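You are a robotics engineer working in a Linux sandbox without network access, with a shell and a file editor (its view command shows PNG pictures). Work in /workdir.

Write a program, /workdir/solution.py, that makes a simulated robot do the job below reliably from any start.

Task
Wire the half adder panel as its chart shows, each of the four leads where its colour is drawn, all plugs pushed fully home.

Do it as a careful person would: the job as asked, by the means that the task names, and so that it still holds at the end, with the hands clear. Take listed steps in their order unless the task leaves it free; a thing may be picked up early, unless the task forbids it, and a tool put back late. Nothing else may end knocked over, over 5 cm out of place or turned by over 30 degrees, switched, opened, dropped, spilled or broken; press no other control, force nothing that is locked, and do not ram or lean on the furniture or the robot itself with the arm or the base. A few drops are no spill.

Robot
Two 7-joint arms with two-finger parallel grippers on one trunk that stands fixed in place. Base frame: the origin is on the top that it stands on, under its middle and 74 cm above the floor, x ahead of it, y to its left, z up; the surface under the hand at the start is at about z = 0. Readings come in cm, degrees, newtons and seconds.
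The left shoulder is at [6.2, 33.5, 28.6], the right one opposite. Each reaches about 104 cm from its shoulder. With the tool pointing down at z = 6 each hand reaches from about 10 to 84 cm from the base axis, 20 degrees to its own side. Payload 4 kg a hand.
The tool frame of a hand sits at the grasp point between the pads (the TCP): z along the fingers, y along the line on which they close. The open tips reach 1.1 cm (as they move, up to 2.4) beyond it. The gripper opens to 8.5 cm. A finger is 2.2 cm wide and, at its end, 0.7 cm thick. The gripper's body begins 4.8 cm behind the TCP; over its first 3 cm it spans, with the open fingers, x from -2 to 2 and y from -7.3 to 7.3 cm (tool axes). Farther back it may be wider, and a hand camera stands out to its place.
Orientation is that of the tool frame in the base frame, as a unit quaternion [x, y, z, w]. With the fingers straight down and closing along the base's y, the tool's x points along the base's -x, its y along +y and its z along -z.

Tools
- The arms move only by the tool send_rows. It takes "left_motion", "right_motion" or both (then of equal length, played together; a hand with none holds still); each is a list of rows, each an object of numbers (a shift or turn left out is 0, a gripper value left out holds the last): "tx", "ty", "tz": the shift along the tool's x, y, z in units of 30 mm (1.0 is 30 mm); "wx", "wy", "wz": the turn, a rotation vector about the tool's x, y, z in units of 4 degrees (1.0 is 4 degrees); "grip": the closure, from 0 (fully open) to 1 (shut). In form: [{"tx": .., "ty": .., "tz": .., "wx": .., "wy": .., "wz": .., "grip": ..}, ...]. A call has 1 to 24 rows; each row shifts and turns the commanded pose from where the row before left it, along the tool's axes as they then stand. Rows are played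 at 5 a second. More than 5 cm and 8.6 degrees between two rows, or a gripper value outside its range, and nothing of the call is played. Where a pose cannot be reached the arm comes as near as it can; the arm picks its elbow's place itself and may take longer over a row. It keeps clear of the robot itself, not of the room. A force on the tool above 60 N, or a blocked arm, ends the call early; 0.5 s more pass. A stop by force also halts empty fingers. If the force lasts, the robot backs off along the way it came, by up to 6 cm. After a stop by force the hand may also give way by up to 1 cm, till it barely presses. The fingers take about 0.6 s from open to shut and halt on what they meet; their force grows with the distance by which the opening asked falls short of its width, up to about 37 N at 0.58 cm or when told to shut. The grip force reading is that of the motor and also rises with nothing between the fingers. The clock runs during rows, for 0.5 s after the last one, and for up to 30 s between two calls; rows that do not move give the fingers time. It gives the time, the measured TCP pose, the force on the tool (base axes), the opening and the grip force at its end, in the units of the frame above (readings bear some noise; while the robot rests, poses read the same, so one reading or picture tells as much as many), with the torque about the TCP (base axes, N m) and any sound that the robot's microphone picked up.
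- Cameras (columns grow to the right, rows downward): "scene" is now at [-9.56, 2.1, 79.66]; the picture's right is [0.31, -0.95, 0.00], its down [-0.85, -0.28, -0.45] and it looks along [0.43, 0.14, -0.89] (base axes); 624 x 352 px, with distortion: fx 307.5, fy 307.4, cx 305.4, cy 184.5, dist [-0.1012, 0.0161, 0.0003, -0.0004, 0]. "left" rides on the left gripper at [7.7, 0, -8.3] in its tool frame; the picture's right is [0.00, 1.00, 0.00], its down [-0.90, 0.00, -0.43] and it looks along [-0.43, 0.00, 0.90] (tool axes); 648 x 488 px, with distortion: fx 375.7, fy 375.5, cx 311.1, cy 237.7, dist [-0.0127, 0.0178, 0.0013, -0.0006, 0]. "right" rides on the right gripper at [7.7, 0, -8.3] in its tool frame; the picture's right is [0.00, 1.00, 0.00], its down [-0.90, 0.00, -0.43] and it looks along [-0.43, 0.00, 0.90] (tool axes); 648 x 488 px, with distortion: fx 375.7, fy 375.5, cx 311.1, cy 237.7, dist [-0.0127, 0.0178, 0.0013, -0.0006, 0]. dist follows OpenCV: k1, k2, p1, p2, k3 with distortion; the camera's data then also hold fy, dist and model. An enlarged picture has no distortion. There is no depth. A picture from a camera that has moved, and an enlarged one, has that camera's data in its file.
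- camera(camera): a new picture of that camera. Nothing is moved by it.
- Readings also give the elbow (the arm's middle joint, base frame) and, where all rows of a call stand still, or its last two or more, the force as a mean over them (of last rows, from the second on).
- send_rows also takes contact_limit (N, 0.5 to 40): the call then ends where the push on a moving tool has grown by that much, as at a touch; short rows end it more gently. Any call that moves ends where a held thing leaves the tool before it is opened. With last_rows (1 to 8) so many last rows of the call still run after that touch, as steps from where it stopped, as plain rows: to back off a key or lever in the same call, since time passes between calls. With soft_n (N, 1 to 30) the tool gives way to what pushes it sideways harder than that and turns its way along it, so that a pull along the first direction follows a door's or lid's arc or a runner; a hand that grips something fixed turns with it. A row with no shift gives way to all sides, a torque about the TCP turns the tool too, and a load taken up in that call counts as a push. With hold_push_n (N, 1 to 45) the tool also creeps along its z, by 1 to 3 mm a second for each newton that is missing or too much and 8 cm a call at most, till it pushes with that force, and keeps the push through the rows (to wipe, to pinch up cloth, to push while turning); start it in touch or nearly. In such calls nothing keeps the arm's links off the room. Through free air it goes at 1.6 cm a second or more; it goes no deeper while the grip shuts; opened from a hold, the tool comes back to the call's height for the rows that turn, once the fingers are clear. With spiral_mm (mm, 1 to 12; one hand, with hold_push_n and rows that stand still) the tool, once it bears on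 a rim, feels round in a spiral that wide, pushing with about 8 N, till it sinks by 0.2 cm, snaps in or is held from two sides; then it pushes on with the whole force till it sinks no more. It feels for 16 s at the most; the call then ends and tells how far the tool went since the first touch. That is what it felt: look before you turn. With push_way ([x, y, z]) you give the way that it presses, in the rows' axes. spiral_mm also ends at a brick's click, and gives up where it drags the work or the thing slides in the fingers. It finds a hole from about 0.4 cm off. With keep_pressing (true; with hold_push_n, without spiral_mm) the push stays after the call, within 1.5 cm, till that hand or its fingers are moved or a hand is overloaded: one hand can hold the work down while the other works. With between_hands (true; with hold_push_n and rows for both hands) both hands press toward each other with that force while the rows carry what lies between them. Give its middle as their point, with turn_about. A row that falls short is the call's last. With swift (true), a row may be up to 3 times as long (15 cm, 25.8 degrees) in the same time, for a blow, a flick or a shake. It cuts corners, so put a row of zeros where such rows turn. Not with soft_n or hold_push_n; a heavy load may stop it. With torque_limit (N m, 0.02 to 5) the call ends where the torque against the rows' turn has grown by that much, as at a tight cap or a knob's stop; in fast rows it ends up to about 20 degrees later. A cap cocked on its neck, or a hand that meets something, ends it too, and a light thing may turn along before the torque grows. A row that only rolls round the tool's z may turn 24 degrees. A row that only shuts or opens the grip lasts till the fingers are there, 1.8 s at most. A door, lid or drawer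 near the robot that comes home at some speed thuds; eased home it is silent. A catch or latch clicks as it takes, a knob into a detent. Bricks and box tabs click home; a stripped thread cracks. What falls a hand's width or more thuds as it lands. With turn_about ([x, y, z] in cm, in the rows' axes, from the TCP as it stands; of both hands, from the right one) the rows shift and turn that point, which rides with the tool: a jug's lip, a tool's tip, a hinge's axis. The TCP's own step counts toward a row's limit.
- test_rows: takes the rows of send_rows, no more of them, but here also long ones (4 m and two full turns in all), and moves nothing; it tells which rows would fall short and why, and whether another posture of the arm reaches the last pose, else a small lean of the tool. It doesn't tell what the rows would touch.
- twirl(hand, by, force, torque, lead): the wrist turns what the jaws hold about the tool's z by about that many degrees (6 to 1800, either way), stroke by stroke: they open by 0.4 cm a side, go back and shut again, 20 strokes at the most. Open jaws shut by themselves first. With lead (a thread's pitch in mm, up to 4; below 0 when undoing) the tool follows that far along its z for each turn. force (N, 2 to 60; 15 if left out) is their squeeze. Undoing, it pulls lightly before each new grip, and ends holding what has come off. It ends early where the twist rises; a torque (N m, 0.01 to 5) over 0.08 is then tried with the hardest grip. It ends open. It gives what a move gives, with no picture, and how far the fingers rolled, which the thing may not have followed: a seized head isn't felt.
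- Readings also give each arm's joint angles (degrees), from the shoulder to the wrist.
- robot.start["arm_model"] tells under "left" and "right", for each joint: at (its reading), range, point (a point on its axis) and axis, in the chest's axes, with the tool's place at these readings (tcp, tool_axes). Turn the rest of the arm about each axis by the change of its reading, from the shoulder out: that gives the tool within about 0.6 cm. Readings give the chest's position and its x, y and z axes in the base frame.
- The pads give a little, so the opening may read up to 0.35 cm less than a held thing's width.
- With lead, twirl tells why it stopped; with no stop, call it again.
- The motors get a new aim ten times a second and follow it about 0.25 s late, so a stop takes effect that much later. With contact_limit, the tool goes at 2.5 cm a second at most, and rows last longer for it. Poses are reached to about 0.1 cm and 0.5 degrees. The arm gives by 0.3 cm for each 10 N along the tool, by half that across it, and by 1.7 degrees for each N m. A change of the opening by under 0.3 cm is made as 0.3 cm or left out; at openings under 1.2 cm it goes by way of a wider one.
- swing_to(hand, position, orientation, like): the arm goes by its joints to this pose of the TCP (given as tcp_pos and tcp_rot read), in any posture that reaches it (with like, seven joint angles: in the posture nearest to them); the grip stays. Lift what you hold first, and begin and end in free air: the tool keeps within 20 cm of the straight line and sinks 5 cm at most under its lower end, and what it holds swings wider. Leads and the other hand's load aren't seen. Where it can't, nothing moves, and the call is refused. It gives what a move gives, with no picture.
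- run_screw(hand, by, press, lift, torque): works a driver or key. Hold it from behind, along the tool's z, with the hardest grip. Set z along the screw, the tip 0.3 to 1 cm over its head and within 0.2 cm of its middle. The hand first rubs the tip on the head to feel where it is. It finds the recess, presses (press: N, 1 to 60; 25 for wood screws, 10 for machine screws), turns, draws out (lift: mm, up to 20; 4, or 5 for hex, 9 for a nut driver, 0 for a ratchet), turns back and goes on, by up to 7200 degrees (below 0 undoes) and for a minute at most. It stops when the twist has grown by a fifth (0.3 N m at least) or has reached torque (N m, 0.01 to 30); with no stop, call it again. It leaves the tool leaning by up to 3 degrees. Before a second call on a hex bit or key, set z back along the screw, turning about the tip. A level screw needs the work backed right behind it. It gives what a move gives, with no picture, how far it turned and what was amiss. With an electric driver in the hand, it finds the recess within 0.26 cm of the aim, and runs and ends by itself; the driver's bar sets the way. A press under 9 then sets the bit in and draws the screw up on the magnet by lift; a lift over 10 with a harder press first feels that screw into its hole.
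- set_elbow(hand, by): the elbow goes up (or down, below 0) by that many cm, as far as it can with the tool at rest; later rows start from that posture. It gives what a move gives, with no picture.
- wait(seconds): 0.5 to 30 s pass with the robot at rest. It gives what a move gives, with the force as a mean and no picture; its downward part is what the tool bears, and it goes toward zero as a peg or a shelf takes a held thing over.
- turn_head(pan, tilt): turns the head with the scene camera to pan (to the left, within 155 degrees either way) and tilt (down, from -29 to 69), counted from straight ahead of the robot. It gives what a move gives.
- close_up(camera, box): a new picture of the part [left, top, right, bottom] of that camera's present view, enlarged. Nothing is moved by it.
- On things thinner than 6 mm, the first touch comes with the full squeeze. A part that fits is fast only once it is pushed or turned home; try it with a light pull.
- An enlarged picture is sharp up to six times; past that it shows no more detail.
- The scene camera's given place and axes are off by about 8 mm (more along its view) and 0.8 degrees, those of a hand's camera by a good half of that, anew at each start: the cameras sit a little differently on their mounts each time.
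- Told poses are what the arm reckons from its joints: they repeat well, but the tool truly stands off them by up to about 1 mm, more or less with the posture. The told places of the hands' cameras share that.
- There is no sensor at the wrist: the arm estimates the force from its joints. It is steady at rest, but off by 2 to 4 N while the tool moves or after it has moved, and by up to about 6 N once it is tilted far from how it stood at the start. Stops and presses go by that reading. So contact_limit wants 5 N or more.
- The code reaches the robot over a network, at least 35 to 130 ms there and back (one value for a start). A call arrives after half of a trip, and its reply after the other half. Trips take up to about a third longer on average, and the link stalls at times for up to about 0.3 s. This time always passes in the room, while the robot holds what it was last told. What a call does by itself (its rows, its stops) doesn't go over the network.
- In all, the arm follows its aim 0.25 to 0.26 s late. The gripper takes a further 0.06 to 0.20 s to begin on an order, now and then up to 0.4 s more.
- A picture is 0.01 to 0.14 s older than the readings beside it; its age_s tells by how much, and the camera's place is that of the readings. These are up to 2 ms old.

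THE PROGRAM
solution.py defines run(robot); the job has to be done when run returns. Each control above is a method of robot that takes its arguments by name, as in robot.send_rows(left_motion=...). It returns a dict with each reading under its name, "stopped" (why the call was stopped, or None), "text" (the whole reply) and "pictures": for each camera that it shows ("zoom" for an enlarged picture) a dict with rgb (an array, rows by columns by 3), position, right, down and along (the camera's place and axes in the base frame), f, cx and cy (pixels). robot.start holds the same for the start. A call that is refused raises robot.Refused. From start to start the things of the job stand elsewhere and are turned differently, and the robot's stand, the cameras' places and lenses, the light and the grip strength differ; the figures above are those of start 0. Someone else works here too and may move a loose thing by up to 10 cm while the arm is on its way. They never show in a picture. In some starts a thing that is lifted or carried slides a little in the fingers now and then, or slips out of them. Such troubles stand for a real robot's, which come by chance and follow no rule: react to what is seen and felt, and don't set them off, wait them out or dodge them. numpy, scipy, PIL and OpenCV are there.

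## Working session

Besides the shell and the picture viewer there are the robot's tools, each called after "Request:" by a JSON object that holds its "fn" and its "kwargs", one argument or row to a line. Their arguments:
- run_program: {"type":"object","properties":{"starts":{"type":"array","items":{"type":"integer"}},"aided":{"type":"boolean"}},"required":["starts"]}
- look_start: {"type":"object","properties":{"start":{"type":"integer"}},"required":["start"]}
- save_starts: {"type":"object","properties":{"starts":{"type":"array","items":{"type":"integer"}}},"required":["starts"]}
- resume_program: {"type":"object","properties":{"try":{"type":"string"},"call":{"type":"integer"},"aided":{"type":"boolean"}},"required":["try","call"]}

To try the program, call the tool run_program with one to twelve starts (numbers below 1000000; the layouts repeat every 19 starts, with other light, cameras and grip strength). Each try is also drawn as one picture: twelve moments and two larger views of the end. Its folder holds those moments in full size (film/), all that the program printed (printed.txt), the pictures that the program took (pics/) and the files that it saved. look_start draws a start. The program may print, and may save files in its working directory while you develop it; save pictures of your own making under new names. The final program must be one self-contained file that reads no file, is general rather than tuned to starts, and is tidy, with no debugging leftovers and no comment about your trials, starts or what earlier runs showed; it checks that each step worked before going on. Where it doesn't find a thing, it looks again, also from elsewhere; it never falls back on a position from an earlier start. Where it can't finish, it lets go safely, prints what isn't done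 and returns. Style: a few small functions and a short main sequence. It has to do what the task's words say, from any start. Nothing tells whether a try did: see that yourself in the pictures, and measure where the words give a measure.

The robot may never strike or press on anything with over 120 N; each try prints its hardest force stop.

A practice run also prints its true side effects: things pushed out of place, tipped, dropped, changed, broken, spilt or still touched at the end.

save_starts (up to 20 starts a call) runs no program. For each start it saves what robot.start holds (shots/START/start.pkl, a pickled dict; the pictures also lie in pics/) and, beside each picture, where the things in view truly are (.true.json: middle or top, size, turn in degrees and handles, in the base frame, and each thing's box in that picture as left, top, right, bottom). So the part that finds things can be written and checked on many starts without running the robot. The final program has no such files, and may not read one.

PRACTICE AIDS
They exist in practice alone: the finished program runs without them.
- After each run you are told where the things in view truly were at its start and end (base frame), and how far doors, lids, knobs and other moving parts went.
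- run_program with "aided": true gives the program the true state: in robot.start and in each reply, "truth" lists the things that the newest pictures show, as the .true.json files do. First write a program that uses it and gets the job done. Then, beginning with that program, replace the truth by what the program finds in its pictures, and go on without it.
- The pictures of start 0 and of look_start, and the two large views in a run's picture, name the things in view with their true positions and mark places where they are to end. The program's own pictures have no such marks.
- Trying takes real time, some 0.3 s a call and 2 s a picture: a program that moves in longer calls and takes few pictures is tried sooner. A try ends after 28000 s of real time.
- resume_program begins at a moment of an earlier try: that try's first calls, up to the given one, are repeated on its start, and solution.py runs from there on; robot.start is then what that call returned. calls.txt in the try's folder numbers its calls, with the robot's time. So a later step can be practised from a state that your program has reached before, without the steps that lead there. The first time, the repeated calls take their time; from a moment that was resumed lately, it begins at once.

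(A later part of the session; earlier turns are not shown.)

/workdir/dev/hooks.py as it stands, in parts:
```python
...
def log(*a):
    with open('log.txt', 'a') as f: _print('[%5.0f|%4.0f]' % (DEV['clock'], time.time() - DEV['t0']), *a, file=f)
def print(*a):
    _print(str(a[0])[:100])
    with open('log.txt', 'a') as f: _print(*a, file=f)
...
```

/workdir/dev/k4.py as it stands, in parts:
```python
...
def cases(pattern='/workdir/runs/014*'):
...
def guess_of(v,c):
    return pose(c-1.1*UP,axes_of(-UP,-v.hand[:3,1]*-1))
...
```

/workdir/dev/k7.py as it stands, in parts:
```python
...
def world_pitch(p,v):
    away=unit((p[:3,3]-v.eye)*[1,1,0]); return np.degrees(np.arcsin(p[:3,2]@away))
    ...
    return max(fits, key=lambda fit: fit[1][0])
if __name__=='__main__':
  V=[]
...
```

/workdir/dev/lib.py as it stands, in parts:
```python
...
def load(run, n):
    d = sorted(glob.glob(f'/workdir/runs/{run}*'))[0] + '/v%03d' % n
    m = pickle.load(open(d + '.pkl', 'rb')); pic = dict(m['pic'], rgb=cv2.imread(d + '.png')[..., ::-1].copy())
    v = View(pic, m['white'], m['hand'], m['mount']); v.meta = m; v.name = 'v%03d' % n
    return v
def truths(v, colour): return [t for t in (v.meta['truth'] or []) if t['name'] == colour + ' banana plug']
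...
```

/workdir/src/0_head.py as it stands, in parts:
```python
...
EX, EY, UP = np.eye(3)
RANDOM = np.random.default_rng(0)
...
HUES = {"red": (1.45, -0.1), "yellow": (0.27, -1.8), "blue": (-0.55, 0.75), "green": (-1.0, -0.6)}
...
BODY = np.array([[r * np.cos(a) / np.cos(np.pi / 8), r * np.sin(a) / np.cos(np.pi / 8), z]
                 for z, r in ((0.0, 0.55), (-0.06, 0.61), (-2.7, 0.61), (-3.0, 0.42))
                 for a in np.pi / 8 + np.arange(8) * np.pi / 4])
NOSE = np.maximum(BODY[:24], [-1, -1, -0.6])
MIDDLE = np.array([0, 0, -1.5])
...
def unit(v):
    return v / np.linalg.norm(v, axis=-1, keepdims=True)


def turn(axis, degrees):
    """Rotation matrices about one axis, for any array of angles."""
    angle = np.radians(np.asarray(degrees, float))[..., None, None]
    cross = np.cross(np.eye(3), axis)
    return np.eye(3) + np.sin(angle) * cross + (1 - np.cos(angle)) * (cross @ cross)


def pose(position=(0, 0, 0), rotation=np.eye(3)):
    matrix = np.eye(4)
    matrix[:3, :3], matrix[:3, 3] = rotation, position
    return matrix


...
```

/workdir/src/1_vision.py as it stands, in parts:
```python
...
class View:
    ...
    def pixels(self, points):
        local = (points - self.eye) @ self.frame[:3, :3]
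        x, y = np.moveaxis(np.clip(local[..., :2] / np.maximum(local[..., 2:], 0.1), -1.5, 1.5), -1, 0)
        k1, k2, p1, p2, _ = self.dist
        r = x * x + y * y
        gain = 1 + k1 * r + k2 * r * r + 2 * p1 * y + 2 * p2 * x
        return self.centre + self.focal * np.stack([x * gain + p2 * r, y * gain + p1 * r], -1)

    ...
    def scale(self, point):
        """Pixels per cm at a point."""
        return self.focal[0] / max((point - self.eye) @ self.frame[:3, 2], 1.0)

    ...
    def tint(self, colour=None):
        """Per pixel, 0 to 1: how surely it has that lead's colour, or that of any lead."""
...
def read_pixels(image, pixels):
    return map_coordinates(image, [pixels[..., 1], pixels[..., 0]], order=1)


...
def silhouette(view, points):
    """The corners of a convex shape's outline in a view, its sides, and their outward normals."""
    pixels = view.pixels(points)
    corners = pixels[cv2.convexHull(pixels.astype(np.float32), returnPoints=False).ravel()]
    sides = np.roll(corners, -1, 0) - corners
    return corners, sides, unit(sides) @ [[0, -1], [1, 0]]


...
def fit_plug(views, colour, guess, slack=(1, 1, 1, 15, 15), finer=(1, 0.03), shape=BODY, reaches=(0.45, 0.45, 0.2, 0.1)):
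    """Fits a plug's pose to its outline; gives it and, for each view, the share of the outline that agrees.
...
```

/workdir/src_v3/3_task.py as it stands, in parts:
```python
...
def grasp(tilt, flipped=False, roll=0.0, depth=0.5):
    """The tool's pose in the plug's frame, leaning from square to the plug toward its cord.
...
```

View /workdir/pics/m.png

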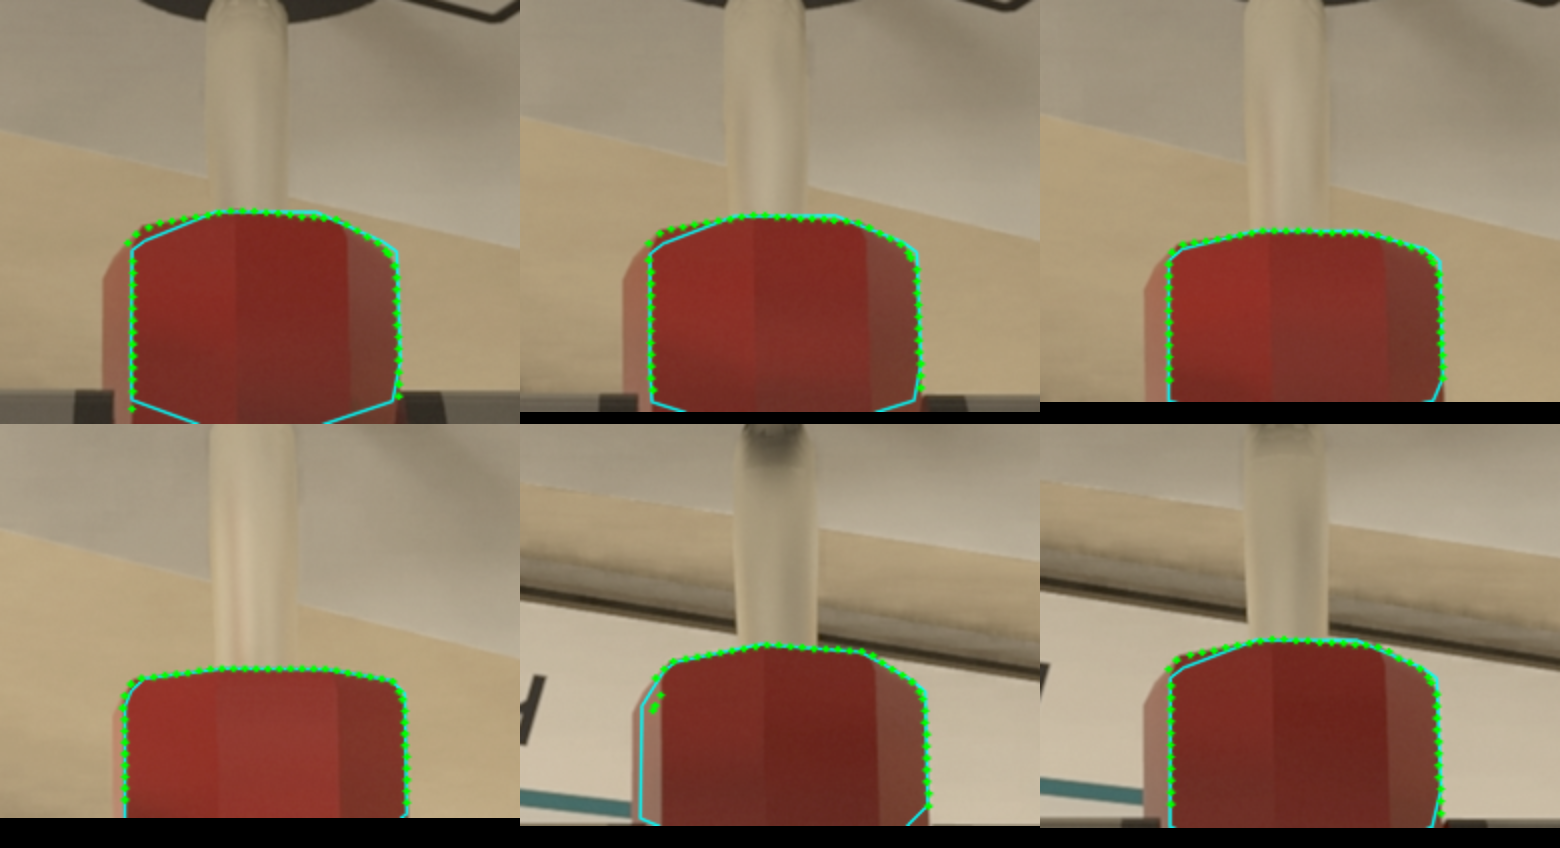

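```bash
cd /workdir && cat > dev/k8.py <<'E'
import sys,re; sys.path.insert(0,'dev')
from lib import *
import lib
from k4 import cases,guess_of
from k7 import world_pitch
from scipy.spatial import ConvexHull
def creases(shape):
    rings=len(shape)//8
    idx=np.arange(len(shape)).reshape(rings,8)
    return idx
def outline_pts(view, points, count):
    """points (N,V,3) -> evenly spaced pixels on the hull and normals"""
    px=view.pixels(points); S=[];Nn=[]
    for p in px:
        c=p[cv2.convexHull(p.astype(np.float32),returnPoints=False).ravel()]
        c=np.vstack([c,c[:1]]); sides=np.diff(c,axis=0); L=np.linalg.norm(sides,axis=1); run=np.append(0,np.cumsum(L))
        side,share=np.divmod(np.interp((np.arange(count)+.5)/count*run[-1],run,range(len(run))),1); side=side.astype(int)
        S.append(c[side]+share[:,None]*sides[side]); Nn.append((sides/L[:,None])[side]@[[0,-1],[1,0]])
    return np.array(S),np.array(Nn)
def moved(guess,X):
    R=Rotation.from_rotvec(np.c_[X[:,3:5],0*X[:,0]],degrees=True).as_matrix()@turn(UP,X[:,5])
    t=X[:,:3]+MIDDLE-R@MIDDLE
    M=np.tile(np.eye(4),(len(X),1,1)); M[:,:3,:3]=R; M[:,:3,3]=t
    return guess@M
def agree(view,colour,P,shape,gap,pw=0.5):
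    pts=shape@P[:,:3,:3].swapaxes(1,2)+P[:,None,:3,3]
    S,N=outline_pts(view,pts,72); sc=view.scale(pts[0,0])
    red,blue=HUES[colour]; con=view.smooth@np.float32([red,-red-blue,blue]); g=max(gap*sc,1.0)
    drop=read_pixels(con,S-g*N)-read_pixels(con,S+g*N)
    inside=read_pixels(view.tint(colour),S-max(g,0.2*sc)*N)
    return np.maximum(drop,0)**pw*inside
def pop_fit(view,colour,guess,slack=(0.2,0.05,0.4,1.5,7,13),shape=NOSE,N=150,its=14,pw=0.5,prior=0.02):
    slack=np.array(slack); mean=np.zeros(6); cov=np.diag(slack**2)
    for gap in np.geomspace(0.3,0.004,its):
        X=RANDOM.multivariate_normal(mean,cov,N)
        a=agree(view,colour,moved(guess,X),shape,gap,pw).mean(1)
        s=np.log(a+1e-3)-prior*0.5*((X/slack)**2).sum(1)
        E=X[np.argsort(-s)[:N//6]]
        cov=0.4*cov+0.6*(E-mean).T@(E-mean)/len(E); mean=E.mean(0)
    return moved(guess,mean[None])[0],a.max(),mean
if __name__=='__main__':
  V=[]
  for run,ns in (('016',range(2,16)),('015',range(4,14))):
    for n in ns:
        v=load(run,n); g=v.hand@np.linalg.inv(grasp(50))
        t=min(truths(v,'red'),key=lambda t:np.linalg.norm(t['centre']-g[:3,3]))
        V.append((v,g,t['tilt']*(1 if run=='015' else -1)))
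  for k in (dict(),dict(its=24),dict(its=24,prior=0.005),dict(its=24,pw=1),):
    out=[]; t0=time.time()
    for v,g,t in V:
        p,s,x=pop_fit(v,'red',g,**k); out.append((world_pitch(p,v)-t,s,*x))
    out=np.array(out); print(k,(time.time()-t0)/len(V),'\n',out[:,0].round(0),out[:,1].mean().round(2),'\n',out[:,2].round(2),'\n',out[:,3].round(2),'\n',out[:,7].round(0))
E
python dev/k8.py
```

```text
{} 0.12136729558308919 
 [  2.  18.   6.   9.   2.  14.   6.   2.  -2.  15.   2.   3.  -4.  14. -10.  -1.  -6.  11. -12.  -3.  -3.   1.  -5.  -6.] 4.38 
 [ 0.32  0.12 -0.07 -0.03 -0.16  0.12  0.01 -0.03 -0.12  0.26  0.08  0.21  0.03  0.23 -0.09  0.19  0.02 -0.08 -0.02  0.13  0.13  0.25 -0.29 -0.01] 
 [-0.03  0.02  0.02  0.01  0.03  0.01 -0.   -0.   -0.01  0.   -0.03 -0.01 -0.01 -0.   -0.03 -0.   -0.05  0.02 -0.04 -0.03 -0.04 -0.04  0.01 -0.01] 
 [-19.  -2.  -2.  -2.   1.  -2.  -3.  -0.  -1.  -2.  -1.   1.  -1.  -5.  17. -26.  15.  -2. -12.  14.  14.  15.   5. -13.]
{'its': 24} 0.19508577386538187 
 [  2.  18.   7.  -0.   2.  14.  18.   1.  -2.  14.  25.   4.  -4.  14. -10.  -2.  -6.   6. -12.  -1.  -1.   5. -16.  -6.] 4.57 
 [ 0.36  0.11 -0.11  0.25 -0.17  0.11  0.21 -0.11 -0.04  0.29  0.49  0.26  0.1   0.32  0.02  0.23  0.05  0.51  0.12 -0.18 -0.18 -0.07 -0.56  0.05] 
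 [-0.    0.03  0.02 -0.05  0.02  0.02  0.01  0.   -0.    0.01 -0.02 -0.01 -0.02 -0.02 -0.05 -0.03 -0.05 -0.02 -0.06  0.02 -0.    0.01  0.04 -0.03] 
 [ 12.  -2.  -1.  15.   1.  -2.  -1.   1.   0.  -2.  -1.   1.   2.  -7.  16. -16. -21.   9. -13.   0.  -1.   1.   1.  15.]
{'its': 24, 'prior': 0.005} 0.20204485456148782 
 [  2.  18.   7.  25.   2.  14.  18.  -0.  -2.  14.  27.   4.  -4.  13. -10.  -2.  -6.   6. -12.  -1.  -1.   1. -16.  -7.] 4.63 
 [ 0.4   0.1  -0.12  0.24 -0.21  0.13  0.24  0.23 -0.05  0.32  0.52  0.29  0.09  0.49 -0.01  0.26  0.04  0.6   0.16 -0.22 -0.23  0.29 -0.91  0.09] 
 [ 0.    0.02  0.02  0.01  0.02  0.02  0.02 -0.03 -0.01  0.01 -0.02 -0.01 -0.02 -0.01 -0.04  0.01 -0.05 -0.03 -0.06  0.02 -0.02 -0.03  0.05 -0.03] 
 [-33.  -2.  -1.  -2.   1.  -2.  -1.  14.  -1.  -4.  -0.   1.   0.  -4. -21. -30. -28. -11. -13.   0.   0. -30.   6. -17.]
{'its': 24, 'pw': 1} 0.2235888441403707 
 [  2.  18.   7.  25.   0.  13.  18.  -0.  -2.  14.   0.   1.  -4.  13. -10.  -2.  -6.   6. -12.  -1.  -1.   1. -16.  -6.] 27.75 
 [ 0.4   0.08 -0.12  0.23  0.2   0.13  0.21 -0.1  -0.07  0.27  0.03  0.19  0.03  0.34  0.13  0.25  0.05  0.52  0.12 -0.19 -0.17  0.27 -0.52  0.07] 
 [ 0.    0.02  0.02  0.01 -0.01  0.01  0.01 -0.01 -0.    0.   -0.04 -0.02 -0.01 -0.02 -0.03  0.01 -0.04 -0.02 -0.07  0.02 -0.   -0.03  0.04 -0.02] 
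 [ 12.  -1.   0.  -1.  15.  -1.  -1.   1.   1.  -0.   1.   1.   3.  -6. -16. -30. -23.  10. -14.  -0.  -1.  15.   1.  16.]
```

```bash
cd /workdir && cat > dev/k9.py <<'E'
import sys,re; sys.path.insert(0,'dev')
from lib import *
import lib
from k4 import cases,guess_of
from k7 import world_pitch
_fe=lib.find_edges
FACE=[0.3]
def fe(view, colour, points, reach):
    e=_fe(view,colour,points,reach)
    if len(points)!=24 or not len(e): return e
    c,_,n=silhouette(view,points); k=(e@n.T-(c*n).sum(1)).argmax(1)
    way=unit(view.pixels(points[:8].mean(0))-view.pixels(points[16:].mean(0)))
    return e[n[k]@way>FACE[0]]
lib.find_edges=fe
def fn(view,colour,guess,slack=(0.15, 0.05, 0.5, 1.5, 10),finer=(20, 0.008),L=0.3,reaches=(0.5, 0.25, 0.1, 0.04, 0.02),rolls=(0,15,-15)):
    N=np.maximum(BODY[:24], [-1, -1, -L])
    fits = [fit_plug([view], colour, guess @ pose(rotation=turn(UP, roll)), slack, finer, N, reaches) for roll in rolls]
    return max(fits, key=lambda fit: fit[1][0])
if __name__=='__main__':
  V=[]
  for run,ns in (('016',range(2,16)),('015',range(4,14))):
    for n in ns:
        v=load(run,n); g=v.hand@np.linalg.inv(grasp(50))
        t=min(truths(v,'red'),key=lambda t:np.linalg.norm(t['centre']-g[:3,3]))
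        V.append((v,g,t['tilt']*(1 if run=='015' else -1)))
  C=[(load(r,n),col,c,t) for r,n,col,c,t in cases()[::2]]
  for f,k in ((0.3,dict()),(0.3,dict(L=0.6)),(0.6,dict(L=0.6)),(0.6,dict(L=0.6,finer=(30,0.02))),(0.15,dict(L=0.6)),):
    out=[]; FACE[0]=f
    for v,g,t in V:
        p,s=fn(v,'red',g,**k); out.append((world_pitch(p,v)-t,s[0],*(np.linalg.inv(g)@p@pose(MIDDLE))[:2,3]))
    out=np.array(out); print(f,k,'\n',out[:,0].round(0),out[:,1].min().round(2),out[:,1].mean().round(2),'\n',out[:,2].round(2),'\n',out[:,3].round(2))
    res=[]
    for v,col,c,t in C:
        g=guess_of(v,c); p,s=fn(v,col,g,**k); res.append((t,world_pitch(p,v),s[0]))
    res=np.array(res); o=np.argsort(res[:,2]); print('  ',(np.abs(res[:,1])-res[:,0])[o].round(0).astype(int)); print('  ',(100*res[o,2]).round(0).astype(int))
E
python dev/k9.py
```

```text
0.3 {} 
 [-1. -1. -1. -1. -1. -0. -1.  0. -1. -0.  1.  1. -0. -1.  1. -1.  1.  0.  0. -1. -0. -1. -1.  0.] 0.33 0.36 
 [ 0.02  0.02  0.02  0.02  0.02  0.02  0.02  0.04  0.02  0.02  0.    0.01  0.01  0.02 -0.04  0.02  0.06  0.03  0.02  0.02  0.02  0.03  0.02  0.01] 
 [-0.02 -0.03 -0.03 -0.04 -0.02 -0.04 -0.04 -0.01 -0.03 -0.03 -0.03 -0.01 -0.02 -0.03 -0.04  0.   -0.04 -0.01 -0.04 -0.01 -0.04 -0.02 -0.01 -0.02]
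   [-2  4 -1  0  5  4 -8  0  2 -2 -1 -1  1 11 -1  1  0  2  1  1  0  0  1  0  0  1 -2  1  1 -1  0 -1  0  0  0 -1 -1 -2  1  0  0  1  2  0  2  1  0 -1 -1  0 -1  1  0  1  0  1  0  0 -1
  0 -1  0 -1  0  1  1 -1  1  1  0 -2 -1  1]
   [ 7 10 18 19 20 24 27 27 28 28 29 29 30 30 31 31 31 31 32 32 32 33 33 33 34 34 34 35 35 35 35 35 35 35 35 35 35 35 36 36 36 36 36 36 36 36 36 36 36 37 37 37 37 37 37 37 37 37 37
 37 37 37 37 37 37 38 38 38 38 38 39 39 39]
0.3 {'L': 0.6} 
 [-1. -1. -1. -1. -1. -1. -1.  1.  0.  0. -0.  1. -1. -0.  1. -1.  0. -0. -1. -1. -1. -1. -0.  0.] 0.28 0.31 
 [ 0.03  0.03  0.02  0.01  0.02  0.02  0.02  0.03  0.02  0.02  0.01  0.01  0.01  0.02 -0.04  0.04  0.06  0.01  0.06  0.04  0.06  0.03  0.02  0.02] 
 [-0.01 -0.03 -0.04 -0.05 -0.02 -0.04 -0.04 -0.01 -0.04 -0.03 -0.05 -0.01 -0.01 -0.03 -0.04 -0.   -0.04 -0.02 -0.03 -0.02 -0.04 -0.02 -0.02 -0.01]
   [ -1   4 -10  -3   6   0   3 -17  10  -2   3   1   0   0   2   1   0   1   0   1   1   0   0  -1   1   0   0   0   1   1  -2   2  -1  -3  -1  -1  -1   1   0  -1   1  -1   1  -2
  -1   2  -1   1   0   1   1   1  -1   0   0  -1   0   0   0   1   1   1  -1   0   1   0   0  -1  -2   0  -1   1   1]
   [ 6  7 15 15 19 20 20 21 24 24 24 24 25 26 26 26 27 27 27 28 28 28 28 28 29 29 29 30 30 30 30 30 30 30 30 30 30 30 30 30 30 30 30 30 31 31 31 31 31 31 31 31 31 32 32 32 32 32 32
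 32 32 32 32 32 32 32 32 33 33 33 33 34 34]
0.6 {'L': 0.6} 
 [-1. -1. -1. -1. -1. -1. -1.  1.  0.  1.  1.  1. -1. -0. -1. -1.  0. -0. -1. -1. -1. -1. -1.  0.] 0.25 0.3 
 [ 0.03  0.03  0.02  0.01  0.02  0.02  0.02  0.01  0.01  0.01 -0.03  0.01  0.01  0.02  0.04  0.04  0.06  0.01  0.06  0.04  0.06  0.03  0.02  0.01] 
 [-0.01 -0.03 -0.04 -0.05 -0.02 -0.04 -0.04 -0.01 -0.03 -0.   -0.03 -0.01 -0.01 -0.03 -0.02 -0.   -0.04 -0.02 -0.04 -0.01 -0.03 -0.02 -0.01 -0.01]
   [ -1   4   1  -8   5   2   0 -17  -1  10   1   3   0   0  -1   2   0   1   1   1   0   0   1   0   1   1   0  -2   1   0   0   0   1   0  -2   1   2  -3  -1  -1   1   0   0  -1
   1  -1   1  -2   0   2   1   1  -1   1   0   1   1   1   1   1   0  -1   0   0   1   1  -1   0   1   0   0  -1   1]
   [ 6  7 15 15 16 19 20 21 23 24 24 24 24 25 26 26 26 26 26 27 27 27 28 29 29 29 29 29 30 30 30 30 30 30 30 30 30 30 30 30 30 30 30 30 30 30 30 30 30 31 31 31 31 31 31 31 31 31 31
 31 32 32 32 32 32 32 32 32 32 32 33 33 34]
0.6 {'L': 0.6, 'finer': (30, 0.02)} 
 [-1. -1. -1. -1. -1. -1. -1. -0.  0. -0. -0.  1. -1. -1.  1. -1.  0. -0. -2. -1.  1. -1. -1. -1.] 0.26 0.31 
 [ 0.02  0.02  0.02  0.01  0.02  0.02  0.02  0.02  0.01  0.01  0.05  0.01  0.01  0.02 -0.04  0.03  0.01  0.01  0.04  0.03  0.01  0.04  0.02  0.02] 
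 [-0.01 -0.03 -0.03 -0.05 -0.02 -0.04 -0.04 -0.02 -0.03 -0.03 -0.03 -0.01 -0.01 -0.02 -0.04 -0.   -0.04 -0.02 -0.03 -0.01 -0.04 -0.02 -0.02 -0.01]
   [  4   1  -1   5  -9   2  -2   1 -14   1  11  -2   1   0   0   0   2   1   1   0   0   1  -2   0   1   0  -1   1  -1  -1  -1  -2  -3   1   0   0   0  -1  -1   1  -1  -2  -1   0
   2   0   1   0   0  -1   0   0   1   1   0   1   2   2   1   1  -1   0   1   0   0   1   0   0   0   1   0   0   0]
   [ 8 10 15 16 16 20 23 23 24 24 24 25 25 26 26 26 26 27 27 28 28 28 28 29 29 29 29 29 29 30 30 30 30 30 30 30 30 30 30 30 30 30 31 31 31 31 31 31 31 31 31 31 31 31 31 31 32 32 32
 32 32 32 32 32 32 32 32 32 33 33 33 33 33]
0.15 {'L': 0.6} 
 [-1. -1. -1. -1. -1. -1. -1.  1.  0.  0. -0.  0. -1. -0.  1. -1.  0. -0. -1. -1. -1. -1. -0.  0.] 0.28 0.31 
 [ 0.03  0.03  0.02  0.01  0.02  0.02  0.02  0.03  0.02  0.02  0.01  0.    0.01  0.02 -0.04  0.04  0.06  0.01  0.06  0.04  0.06  0.03  0.02  0.02] 
 [-0.01 -0.03 -0.04 -0.05 -0.02 -0.04 -0.04 -0.01 -0.04 -0.03 -0.05 -0.01 -0.01 -0.03 -0.04 -0.   -0.04 -0.02 -0.03 -0.02 -0.04 -0.02 -0.02 -0.01]
   [ -1   4  -9  -3   6   0   3 -17  10   2  -1   0   0   2   1   1   0   0   1   1   1   1   0   0   0   0   1   1  -1  -2  -1  -3   0  -1  -1  -1   1   0   1  -2   1   2  -1   1
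   0   1   1   1   0   0   0   0   1  -1   1  -1   0   2   0   0  -1  -2   2   0   1  -1  -1   0   0   0   1   2  -1]
   [ 6  7 15 15 19 20 20 21 24 24 25 26 26 26 26 27 27 27 28 28 29 29 29 29 29 29 30 30 30 30 30 30 30 30 30 30 30 30 30 30 31 31 31 31 31 31 31 31 32 32 32 32 32 32 32 32 32 32 32
 32 33 33 33 33 33 33 33 33 33 34 34 34 35]
```

```bash
cd /workdir && ls shots | head -30 && python - <<'E'
import cv2,numpy as np
ims=[cv2.imread(f'shots/{s}/pics/000_scene.png') if __import__('os').path.exists(f'shots/{s}/pics/000_scene.png') else None for s in range(12)]
ims=[i for i in ims if i is not None]
print(len(ims))
W=np.vstack([np.hstack(ims[k:k+3]) for k in range(0,12,3)]); cv2.imwrite('pics/m.png',W)
E
cat dev/sum.sh; dev/sum.sh runs/014_start* | cut -c1-400 | head -90
```

```text
0
1
10
11
12
13
14
15
16
17
18
2
3
4
5
6
7
8
9
12
#!/bin/sh
# short digest of a run's log
for d in "$@"; do f=$d/log.txt; [ -f $f ] || f=$d/printed.txt; echo "--- $d"
grep -E "plug_in|^[A-Z]|STOP|TEXT|lay_down|inspect|NOTE" $f | sed -E 's/^\[ *([0-9]+)\| *[0-9]+\] +/\1 /; s/plug_in ======== /\n/; s/ cpu [0-9]+//; s/STOP (left|right) (send_rows|swing_to) stopped( in row [0-9]+)? \((left|right) hand\): /STOP /; s/the force on the tool changed by as much as was asked.*/touch/; s/TEXT heard: ([a-z]+) .*/\1/; s/; the commanded.*//' | cut -c1-90 | tr '\n' '|' | sed -E 's/[0-9]+ \|([a-z]+ [0-9])/\n\1/g'; echo; done
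--- runs/014_start0

red 4|146 snap|157 NOTE rise 0.02/-0.01 (0.0)|
red 0|180 tug NOTE|A upper: the right arm has no clear way|
red 0|247 STOP touch|A upper: the pin did not find the socket|280 lay_down |280 NOTE refused swing_to was refused: it found no way there; nothing moved [ 57.  33. -19|280 NOTE refused swing_to was refused: it found no way there; nothing moved [ 57.  33. -19|
red 0|390 snap|401 NOTE rise 0.02/-0.07 (0.0)|
yellow 1|462 sweep NOTE 0.30|474 sweep NOTE 0.20|486 sweep NOTE 0.30|506 STOP touch|518 STOP touch|536 STOP touch|A lower: the pin did not find the socket|540 lay_down |
yellow 1|640 snap|651 NOTE rise 0.04/-0.01 (0.0)|
blue 5|724 snap|735 NOTE rise -0.07/-0.05 (0.0)|
blue 2|804 snap|816 NOTE rise 0.01/0.09 (0.0)|
yellow 6|836 tug NOTE|AND upper: the right arm has no clear way|
yellow 6|861 tug NOTE|878 STOP touch|909 tug NOTE|957 tug NOTE|1032 lay_down |AND upper: no yellow plug lies so that it can be plugged in|
yellow 6|1115 snap|1126 NOTE rise -0.04/-0.09 (0.0)|
green 7|1186 sweep NOTE 0.30|1192 STOP touch|1195 sweep NOTE 0.30|1206 sweep NOTE 0.30|1225 snap|1235 NOTE rise -0.00/-0.02 (0.0)|
green 3|1295 sweep NOTE 0.10|1306 sweep NOTE 0.10|1312 STOP touch|1316 sweep NOTE 0.10|1322 STOP touch|1333 snap|1344 NOTE rise 0.03/0.05 (0.0)|1348 inspect |
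green 3|1411 pop|1419 sweep NOTE 0.20|1430 sweep NOTE 0.20|1446 STOP touch|1451 STOP touch|1457 STOP touch|1462 STOP touch|1468 STOP touch|1474 STOP touch|1480 STOP touch|B lower: the pin did not find the socket|1484 lay_down |
--- runs/014_start1

red 4|112 STOP the held thing left the tool|112 thud|XOR upper: the plug did not come up with the hand|
red 4|183 snap|193 NOTE rise 0.00/-0.00 (0.0)|
red 0|244 lay_down |244 NOTE refused swing_to was refused: it found no way there; nothing moved [  56.   19.  |337 snap|348 NOTE rise -0.00/-0.01 (0.0)|
yellow 1|419 sweep NOTE 0.20|430 sweep NOTE 0.20|441 sweep NOTE 0.30|472 STOP touch|A lower: the pin did not find the socket|493 lay_down |503 NOTE refused swing_to was refused: it found no way there; nothing moved [ 75.  38.   3|512 STOP touch|
yellow 1|559 NOTE refused swing_to was refused: it found no way there; nothing moved [ 47.  38. -29|559 NOTE refused swing_to was refused: it found no way there; nothing moved [ 47.  38. -29|559 NOTE refused swing_to was refused: it found no way there; nothing moved [ 47.  38. -29|564 NOTE refused swing_to was refused: it found no way there; nothing moved [ 56.  30. -10|585 snap|596 NOTE rise -0.0
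blue 5|658 STOP touch|663 STOP touch|674 snap|684 NOTE rise 0.05/-0.05 (0.0)|
blue 2|738 sweep NOTE 0.30|749 sweep NOTE 0.40|760 sweep NOTE 0.20|786 NOTE rise 0.40/-0.21 (0.0)|790 STOP the held thing left the tool|B upper: the plug has slipped from the fingers|
blue 2|877 sweep NOTE 0.40|892 STOP touch|897 STOP touch|902 STOP touch|907 STOP touch|912 STOP touch|917 STOP touch|922 STOP touch|B upper: the pin did not find the socket|927 lay_down |
blue 2|1030 sweep NOTE 0.10|1041 sweep NOTE 0.10|1052 sweep NOTE 0.10|1058 STOP touch|1076 NOTE rise 0.56/0.58 (0.6)|1080 snap|1089 NOTE rise 0.01/-0.00 (0.0)|
yellow 6|1160 snap|1171 NOTE rise -0.01/-0.04 (0.0)|
green 7|1237 snap|1247 NOTE rise 0.01/0.04 (0.0)|
green 3|1298 NOTE refused swing_to was refused: it found no way there; nothing moved [ 38.  29.  -|1319 snap|1327 NOTE rise -0.01/-0.07 (0.0)|1331 inspect |
blue 2|1420 TEXT left hand out of reach, approached as far as the arm can: row 4 (row 4: joint 4,|B upper: no loose blue plug was found|
blue 2|
--- runs/014_start13

red 4|126 lay_down |206 snap|215 NOTE rise -0.02/-0.06 (0.0)|
red 0|282 snap|293 NOTE rise -0.02/0.00 (0.0)|
yellow 1|365 sweep NOTE 0.20|376 sweep NOTE 0.10|382 STOP touch|386 sweep NOTE 0.20|404 snap|415 NOTE rise -0.01/-0.04 (0.0)|
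blue 5|528 snap|536 NOTE rise 0.04/0.06 (0.0)|
blue 2|607 snap|614 NOTE rise 0.03/-0.03 (0.0)|
yellow 6|678 lay_down |773 sweep NOTE 0.20|779 STOP touch|782 sweep NOTE 0.20|793 sweep NOTE 0.40|807 STOP touch|813 STOP touch|823 snap|832 NOTE rise 0.01/-0.02 (0.0)|
green 7|883 lay_down |968 snap|977 NOTE rise -0.00/-0.01 (0.0)|
green 3|1035 sweep NOTE 0.20|1041 STOP touch|1044 sweep NOTE 0.10|1050 STOP touch|1053 sweep NOTE 0.20|1073 STOP touch|1078 STOP touch|1084 STOP touch|1096 STOP touch|1101 STOP touch|B lower: the pin did not find the socket|1106 lay_down |1114 NOTE refused swing_to was refused: it found no way there; nothing moved [  43.   32. |1118 STOP the arm was blocked|1118 NOTE refused swing_to was refused: 
green 3|1197 NOTE refused swing_to was refused: it found no way there; nothing moved [ 89.  38.   |1209 sweep NOTE 0.20|1214 STOP the held thing left the tool|B lower: the plug has slipped from the fingers|
green 3|1276 STOP the held thing left the tool|B lower: the fingers did not close on the plug alone|
green 3|1324 STOP the held thing left the tool|B lower: the plug did not come up with the hand|1325 inspect |
green 3|1377 sweep NOTE 0.20|1388 sweep NOTE 0.20|1394 STOP touch|1397 sweep NOTE 0.20|1411 STOP touch|1417 STOP touch|1422 STOP touch|1428 STOP touch|1433 STOP touch|1438 STOP touch|1443 STOP touch|B lower: the pin did not find the socket|1448 lay_down |1466 STOP touch|
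green 3|
--- runs/014_start15

red 4|137 snap|149 NOTE rise 0.02/0.05 (0.0)|
red 0|195 lay_down |284 NOTE rise 0.28/0.20 (0.2)|303 NOTE rise 0.30/-0.06 (0.2)|330 NOTE rise 0.53/0.49 (0.5)|348 NOTE rise 0.48/0.39 (0.5)|357 snap|368 NOTE rise 0.20/0.08 (0.1)|373 pop|374 sweep NOTE 1.30|386 sweep NOTE 1.40|397 sweep NOTE 0.30|411 STOP touch|A upper: the pin did not find the socket|449 lay_down |466 STOP touch|
red 0|551 sweep NOTE 0.10|562 sweep NOTE 0.10|568 STOP touch|571 sweep NOTE 0.10|585 STOP touch|590 STOP touch|600 snap|610 NOTE rise 0.02/-0.02 (0.0)|
yellow 1|662 lay_down |737 lay_down |764 STOP touch|836 STOP touch|865 snap|876 NOTE rise -0.01/-0.06 (0.0)|
blue 5|952 sweep NOTE 0.30|956 STOP touch|975 snap|978 NOTE rise 0.07/0.06 (0.0)|
blue 2|1044 snap|1053 NOTE rise 0.00/0.01 (0.0)|1057 pop|
yellow 6|1118 sweep NOTE 0.30|1133 STOP touch|1148 NOTE rise 0.66/0.69 (0.9)|1154 snap|1163 NOTE rise 0.02/-0.27 (0.0)|
green 7|1228 snap|1237 NOTE rise -0.00/0.03 (0.0)|
green 3|1301 NOTE refused swing_to was refused: it found no way there; nothing moved [ 35.  14. -1|1320 snap|1328 NOTE rise 0.05/-0.03 (0.0)|1332 inspect |
blue 2|1383 lay_down |1485 NOTE rise 0.47/0.44 (0.5)|
--- runs/014_start18
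63 TEXT right hand out of reach, approached as far as the arm can: row 3 (row 3: joint 4 a|
red 4|140 snap|152 NOTE rise 0.03/-0.03 (0.0)|
red 0|250 NOTE rise 0.64/0.61 (0.6)|271 NOTE rise 0.63/0.02 (0.6)|321 NOTE rise 0.71/0.59 (0.7)|342 NOTE rise 0.58/0.41 (0.6)|364 NOTE rise 0.62/-0.26 (0.6)|411 NOTE rise 0.95/0.95 (1.2)|432 NOTE rise 0.74/-0.18 (0.8)|455 NOTE rise 0.19/-0.38 (0.5)|A upper: the plug does not go home|463 lay_down |485 STOP touch|
red 0|532 lay_down |620 snap|629 NOTE rise 0.03/-0.07 (0.0)|
yellow 1|652 TEXT right hand out of reach, approached as far as the arm can: row 3 (row 3: joint 4 |680 lay_down |708 NOTE refused swing_to was refused: it found no way there; nothing moved [  18.   16.  |769 lay_down |858 snap|868 NOTE rise -0.02/-0.22 (0.0)|
blue 5|930 sweep NOTE 0.10|949 snap|958 NOTE rise 0.04/-0.21 (0.0)|
blue 2|1002 lay_down |1094 sweep NOTE 0.50|1105 sweep NOTE 0.20|1116 sweep NOTE 0.30|1134 snap|1144 NOTE rise -0.03/-0.27 (0.0)|
yellow 6|1166 tug NOTE|AND upper: the left arm has no clear way|
yellow 6|1186 tug NOTE|1234 tug NOTE|1296 tug NOTE|1372 lay_down |AND upper: no yellow plug lies so that it can be plugged in|
yellow 6|1481 snap|1493 NOTE rise 0.02/-0.05 (0.0)|
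green 7|
--- runs/014_start2

red 4|128 lay_down |221 snap|232 NOTE rise 0.01/0.01 (0.0)|
red 0|260 tug NOTE|A upper: the red plug is not where it was seen|
red 0|A upper: the red plug is not where it was seen|
red 0|406 lay_down |510 NOTE rise 0.47/0.36 (0.5)|531 NOTE rise 0.50/0.44 (0.5)|558 NOTE rise 0.52/0.46 (0.5)|579 NOTE rise 0.51/0.49 (0.5)|615 NOTE rise 0.74/0.61 (0.7)|635 NOTE rise 0.72/0.71 (0.7)|A upper: the plug does not go home|644 lay_down |644 NOTE refused swing_to was refused: it found no way there; nothing moved [ 37.  46. -36|
red 0|712 TEXT right hand out of reach, approached as far as the arm can: row 4 (row 4: joint 4 |730 NOTE refused swing_to was refused: it found no way there; nothing moved [ 62.  64.   1|730 NOTE refused swing_to was refused: it found no way there; nothing moved [ 62.  64.   1|737 NOTE refused swing_to was refused: it found no way there; nothing moved [ 60.  51.  -3|773 NOTE rise 0.52/0.47 (0.5)|
yellow 1|1024 NOTE rise 0.50/0.48 (0.5)|1044 NOTE rise 0.47/0.43 (0.5)|1056 STOP touch|1079 NOTE rise 0.62/0.57 (0.6)|1099 NOTE rise 0.63/0.61 (0.6)|1125 NOTE rise 0.49/0.39 (0.5)|1144 NOTE rise 0.53/0.37 (0.5)|A lower: the plug does not go home|1152 lay_down |1152 NOTE refused swing_to was refused: it found no way there; nothing moved [79. 45. -5. |
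yellow 1|1190 TEXT right hand out of reach, approached as far as the arm can: row 3 (row 3: joint 4|1219 NOTE refused swing_to was refused: it found no way there; nothing moved [ 71.  60.  -|1241 snap|1253 NOTE rise -0.00/-0.04 (0.0)|
blue 5|1337 snap|1345 NOTE rise 0.02/0.00 (0.0)|
blue 2|1417 snap|1425 NOTE rise -0.02/0.07 (0.0)|
yellow 6|1476 lay_down |
--- runs/014_start6

red 4|127 lay_down |222 STOP touch|228 STOP touch|240 STOP touch|246 STOP touch|257 snap|268 NOTE rise -0.02/-0.09 (0.0)|
red 0|291 tug NOTE|A upper: the right arm has no clear way|
red 0|316 tug NOTE|A upper: the right arm has no clear way|
red 0|343 tug NOTE|A upper: the right arm has no clear way|
red 0|368 tug NOTE|A upper: the right arm has no clear way|
```

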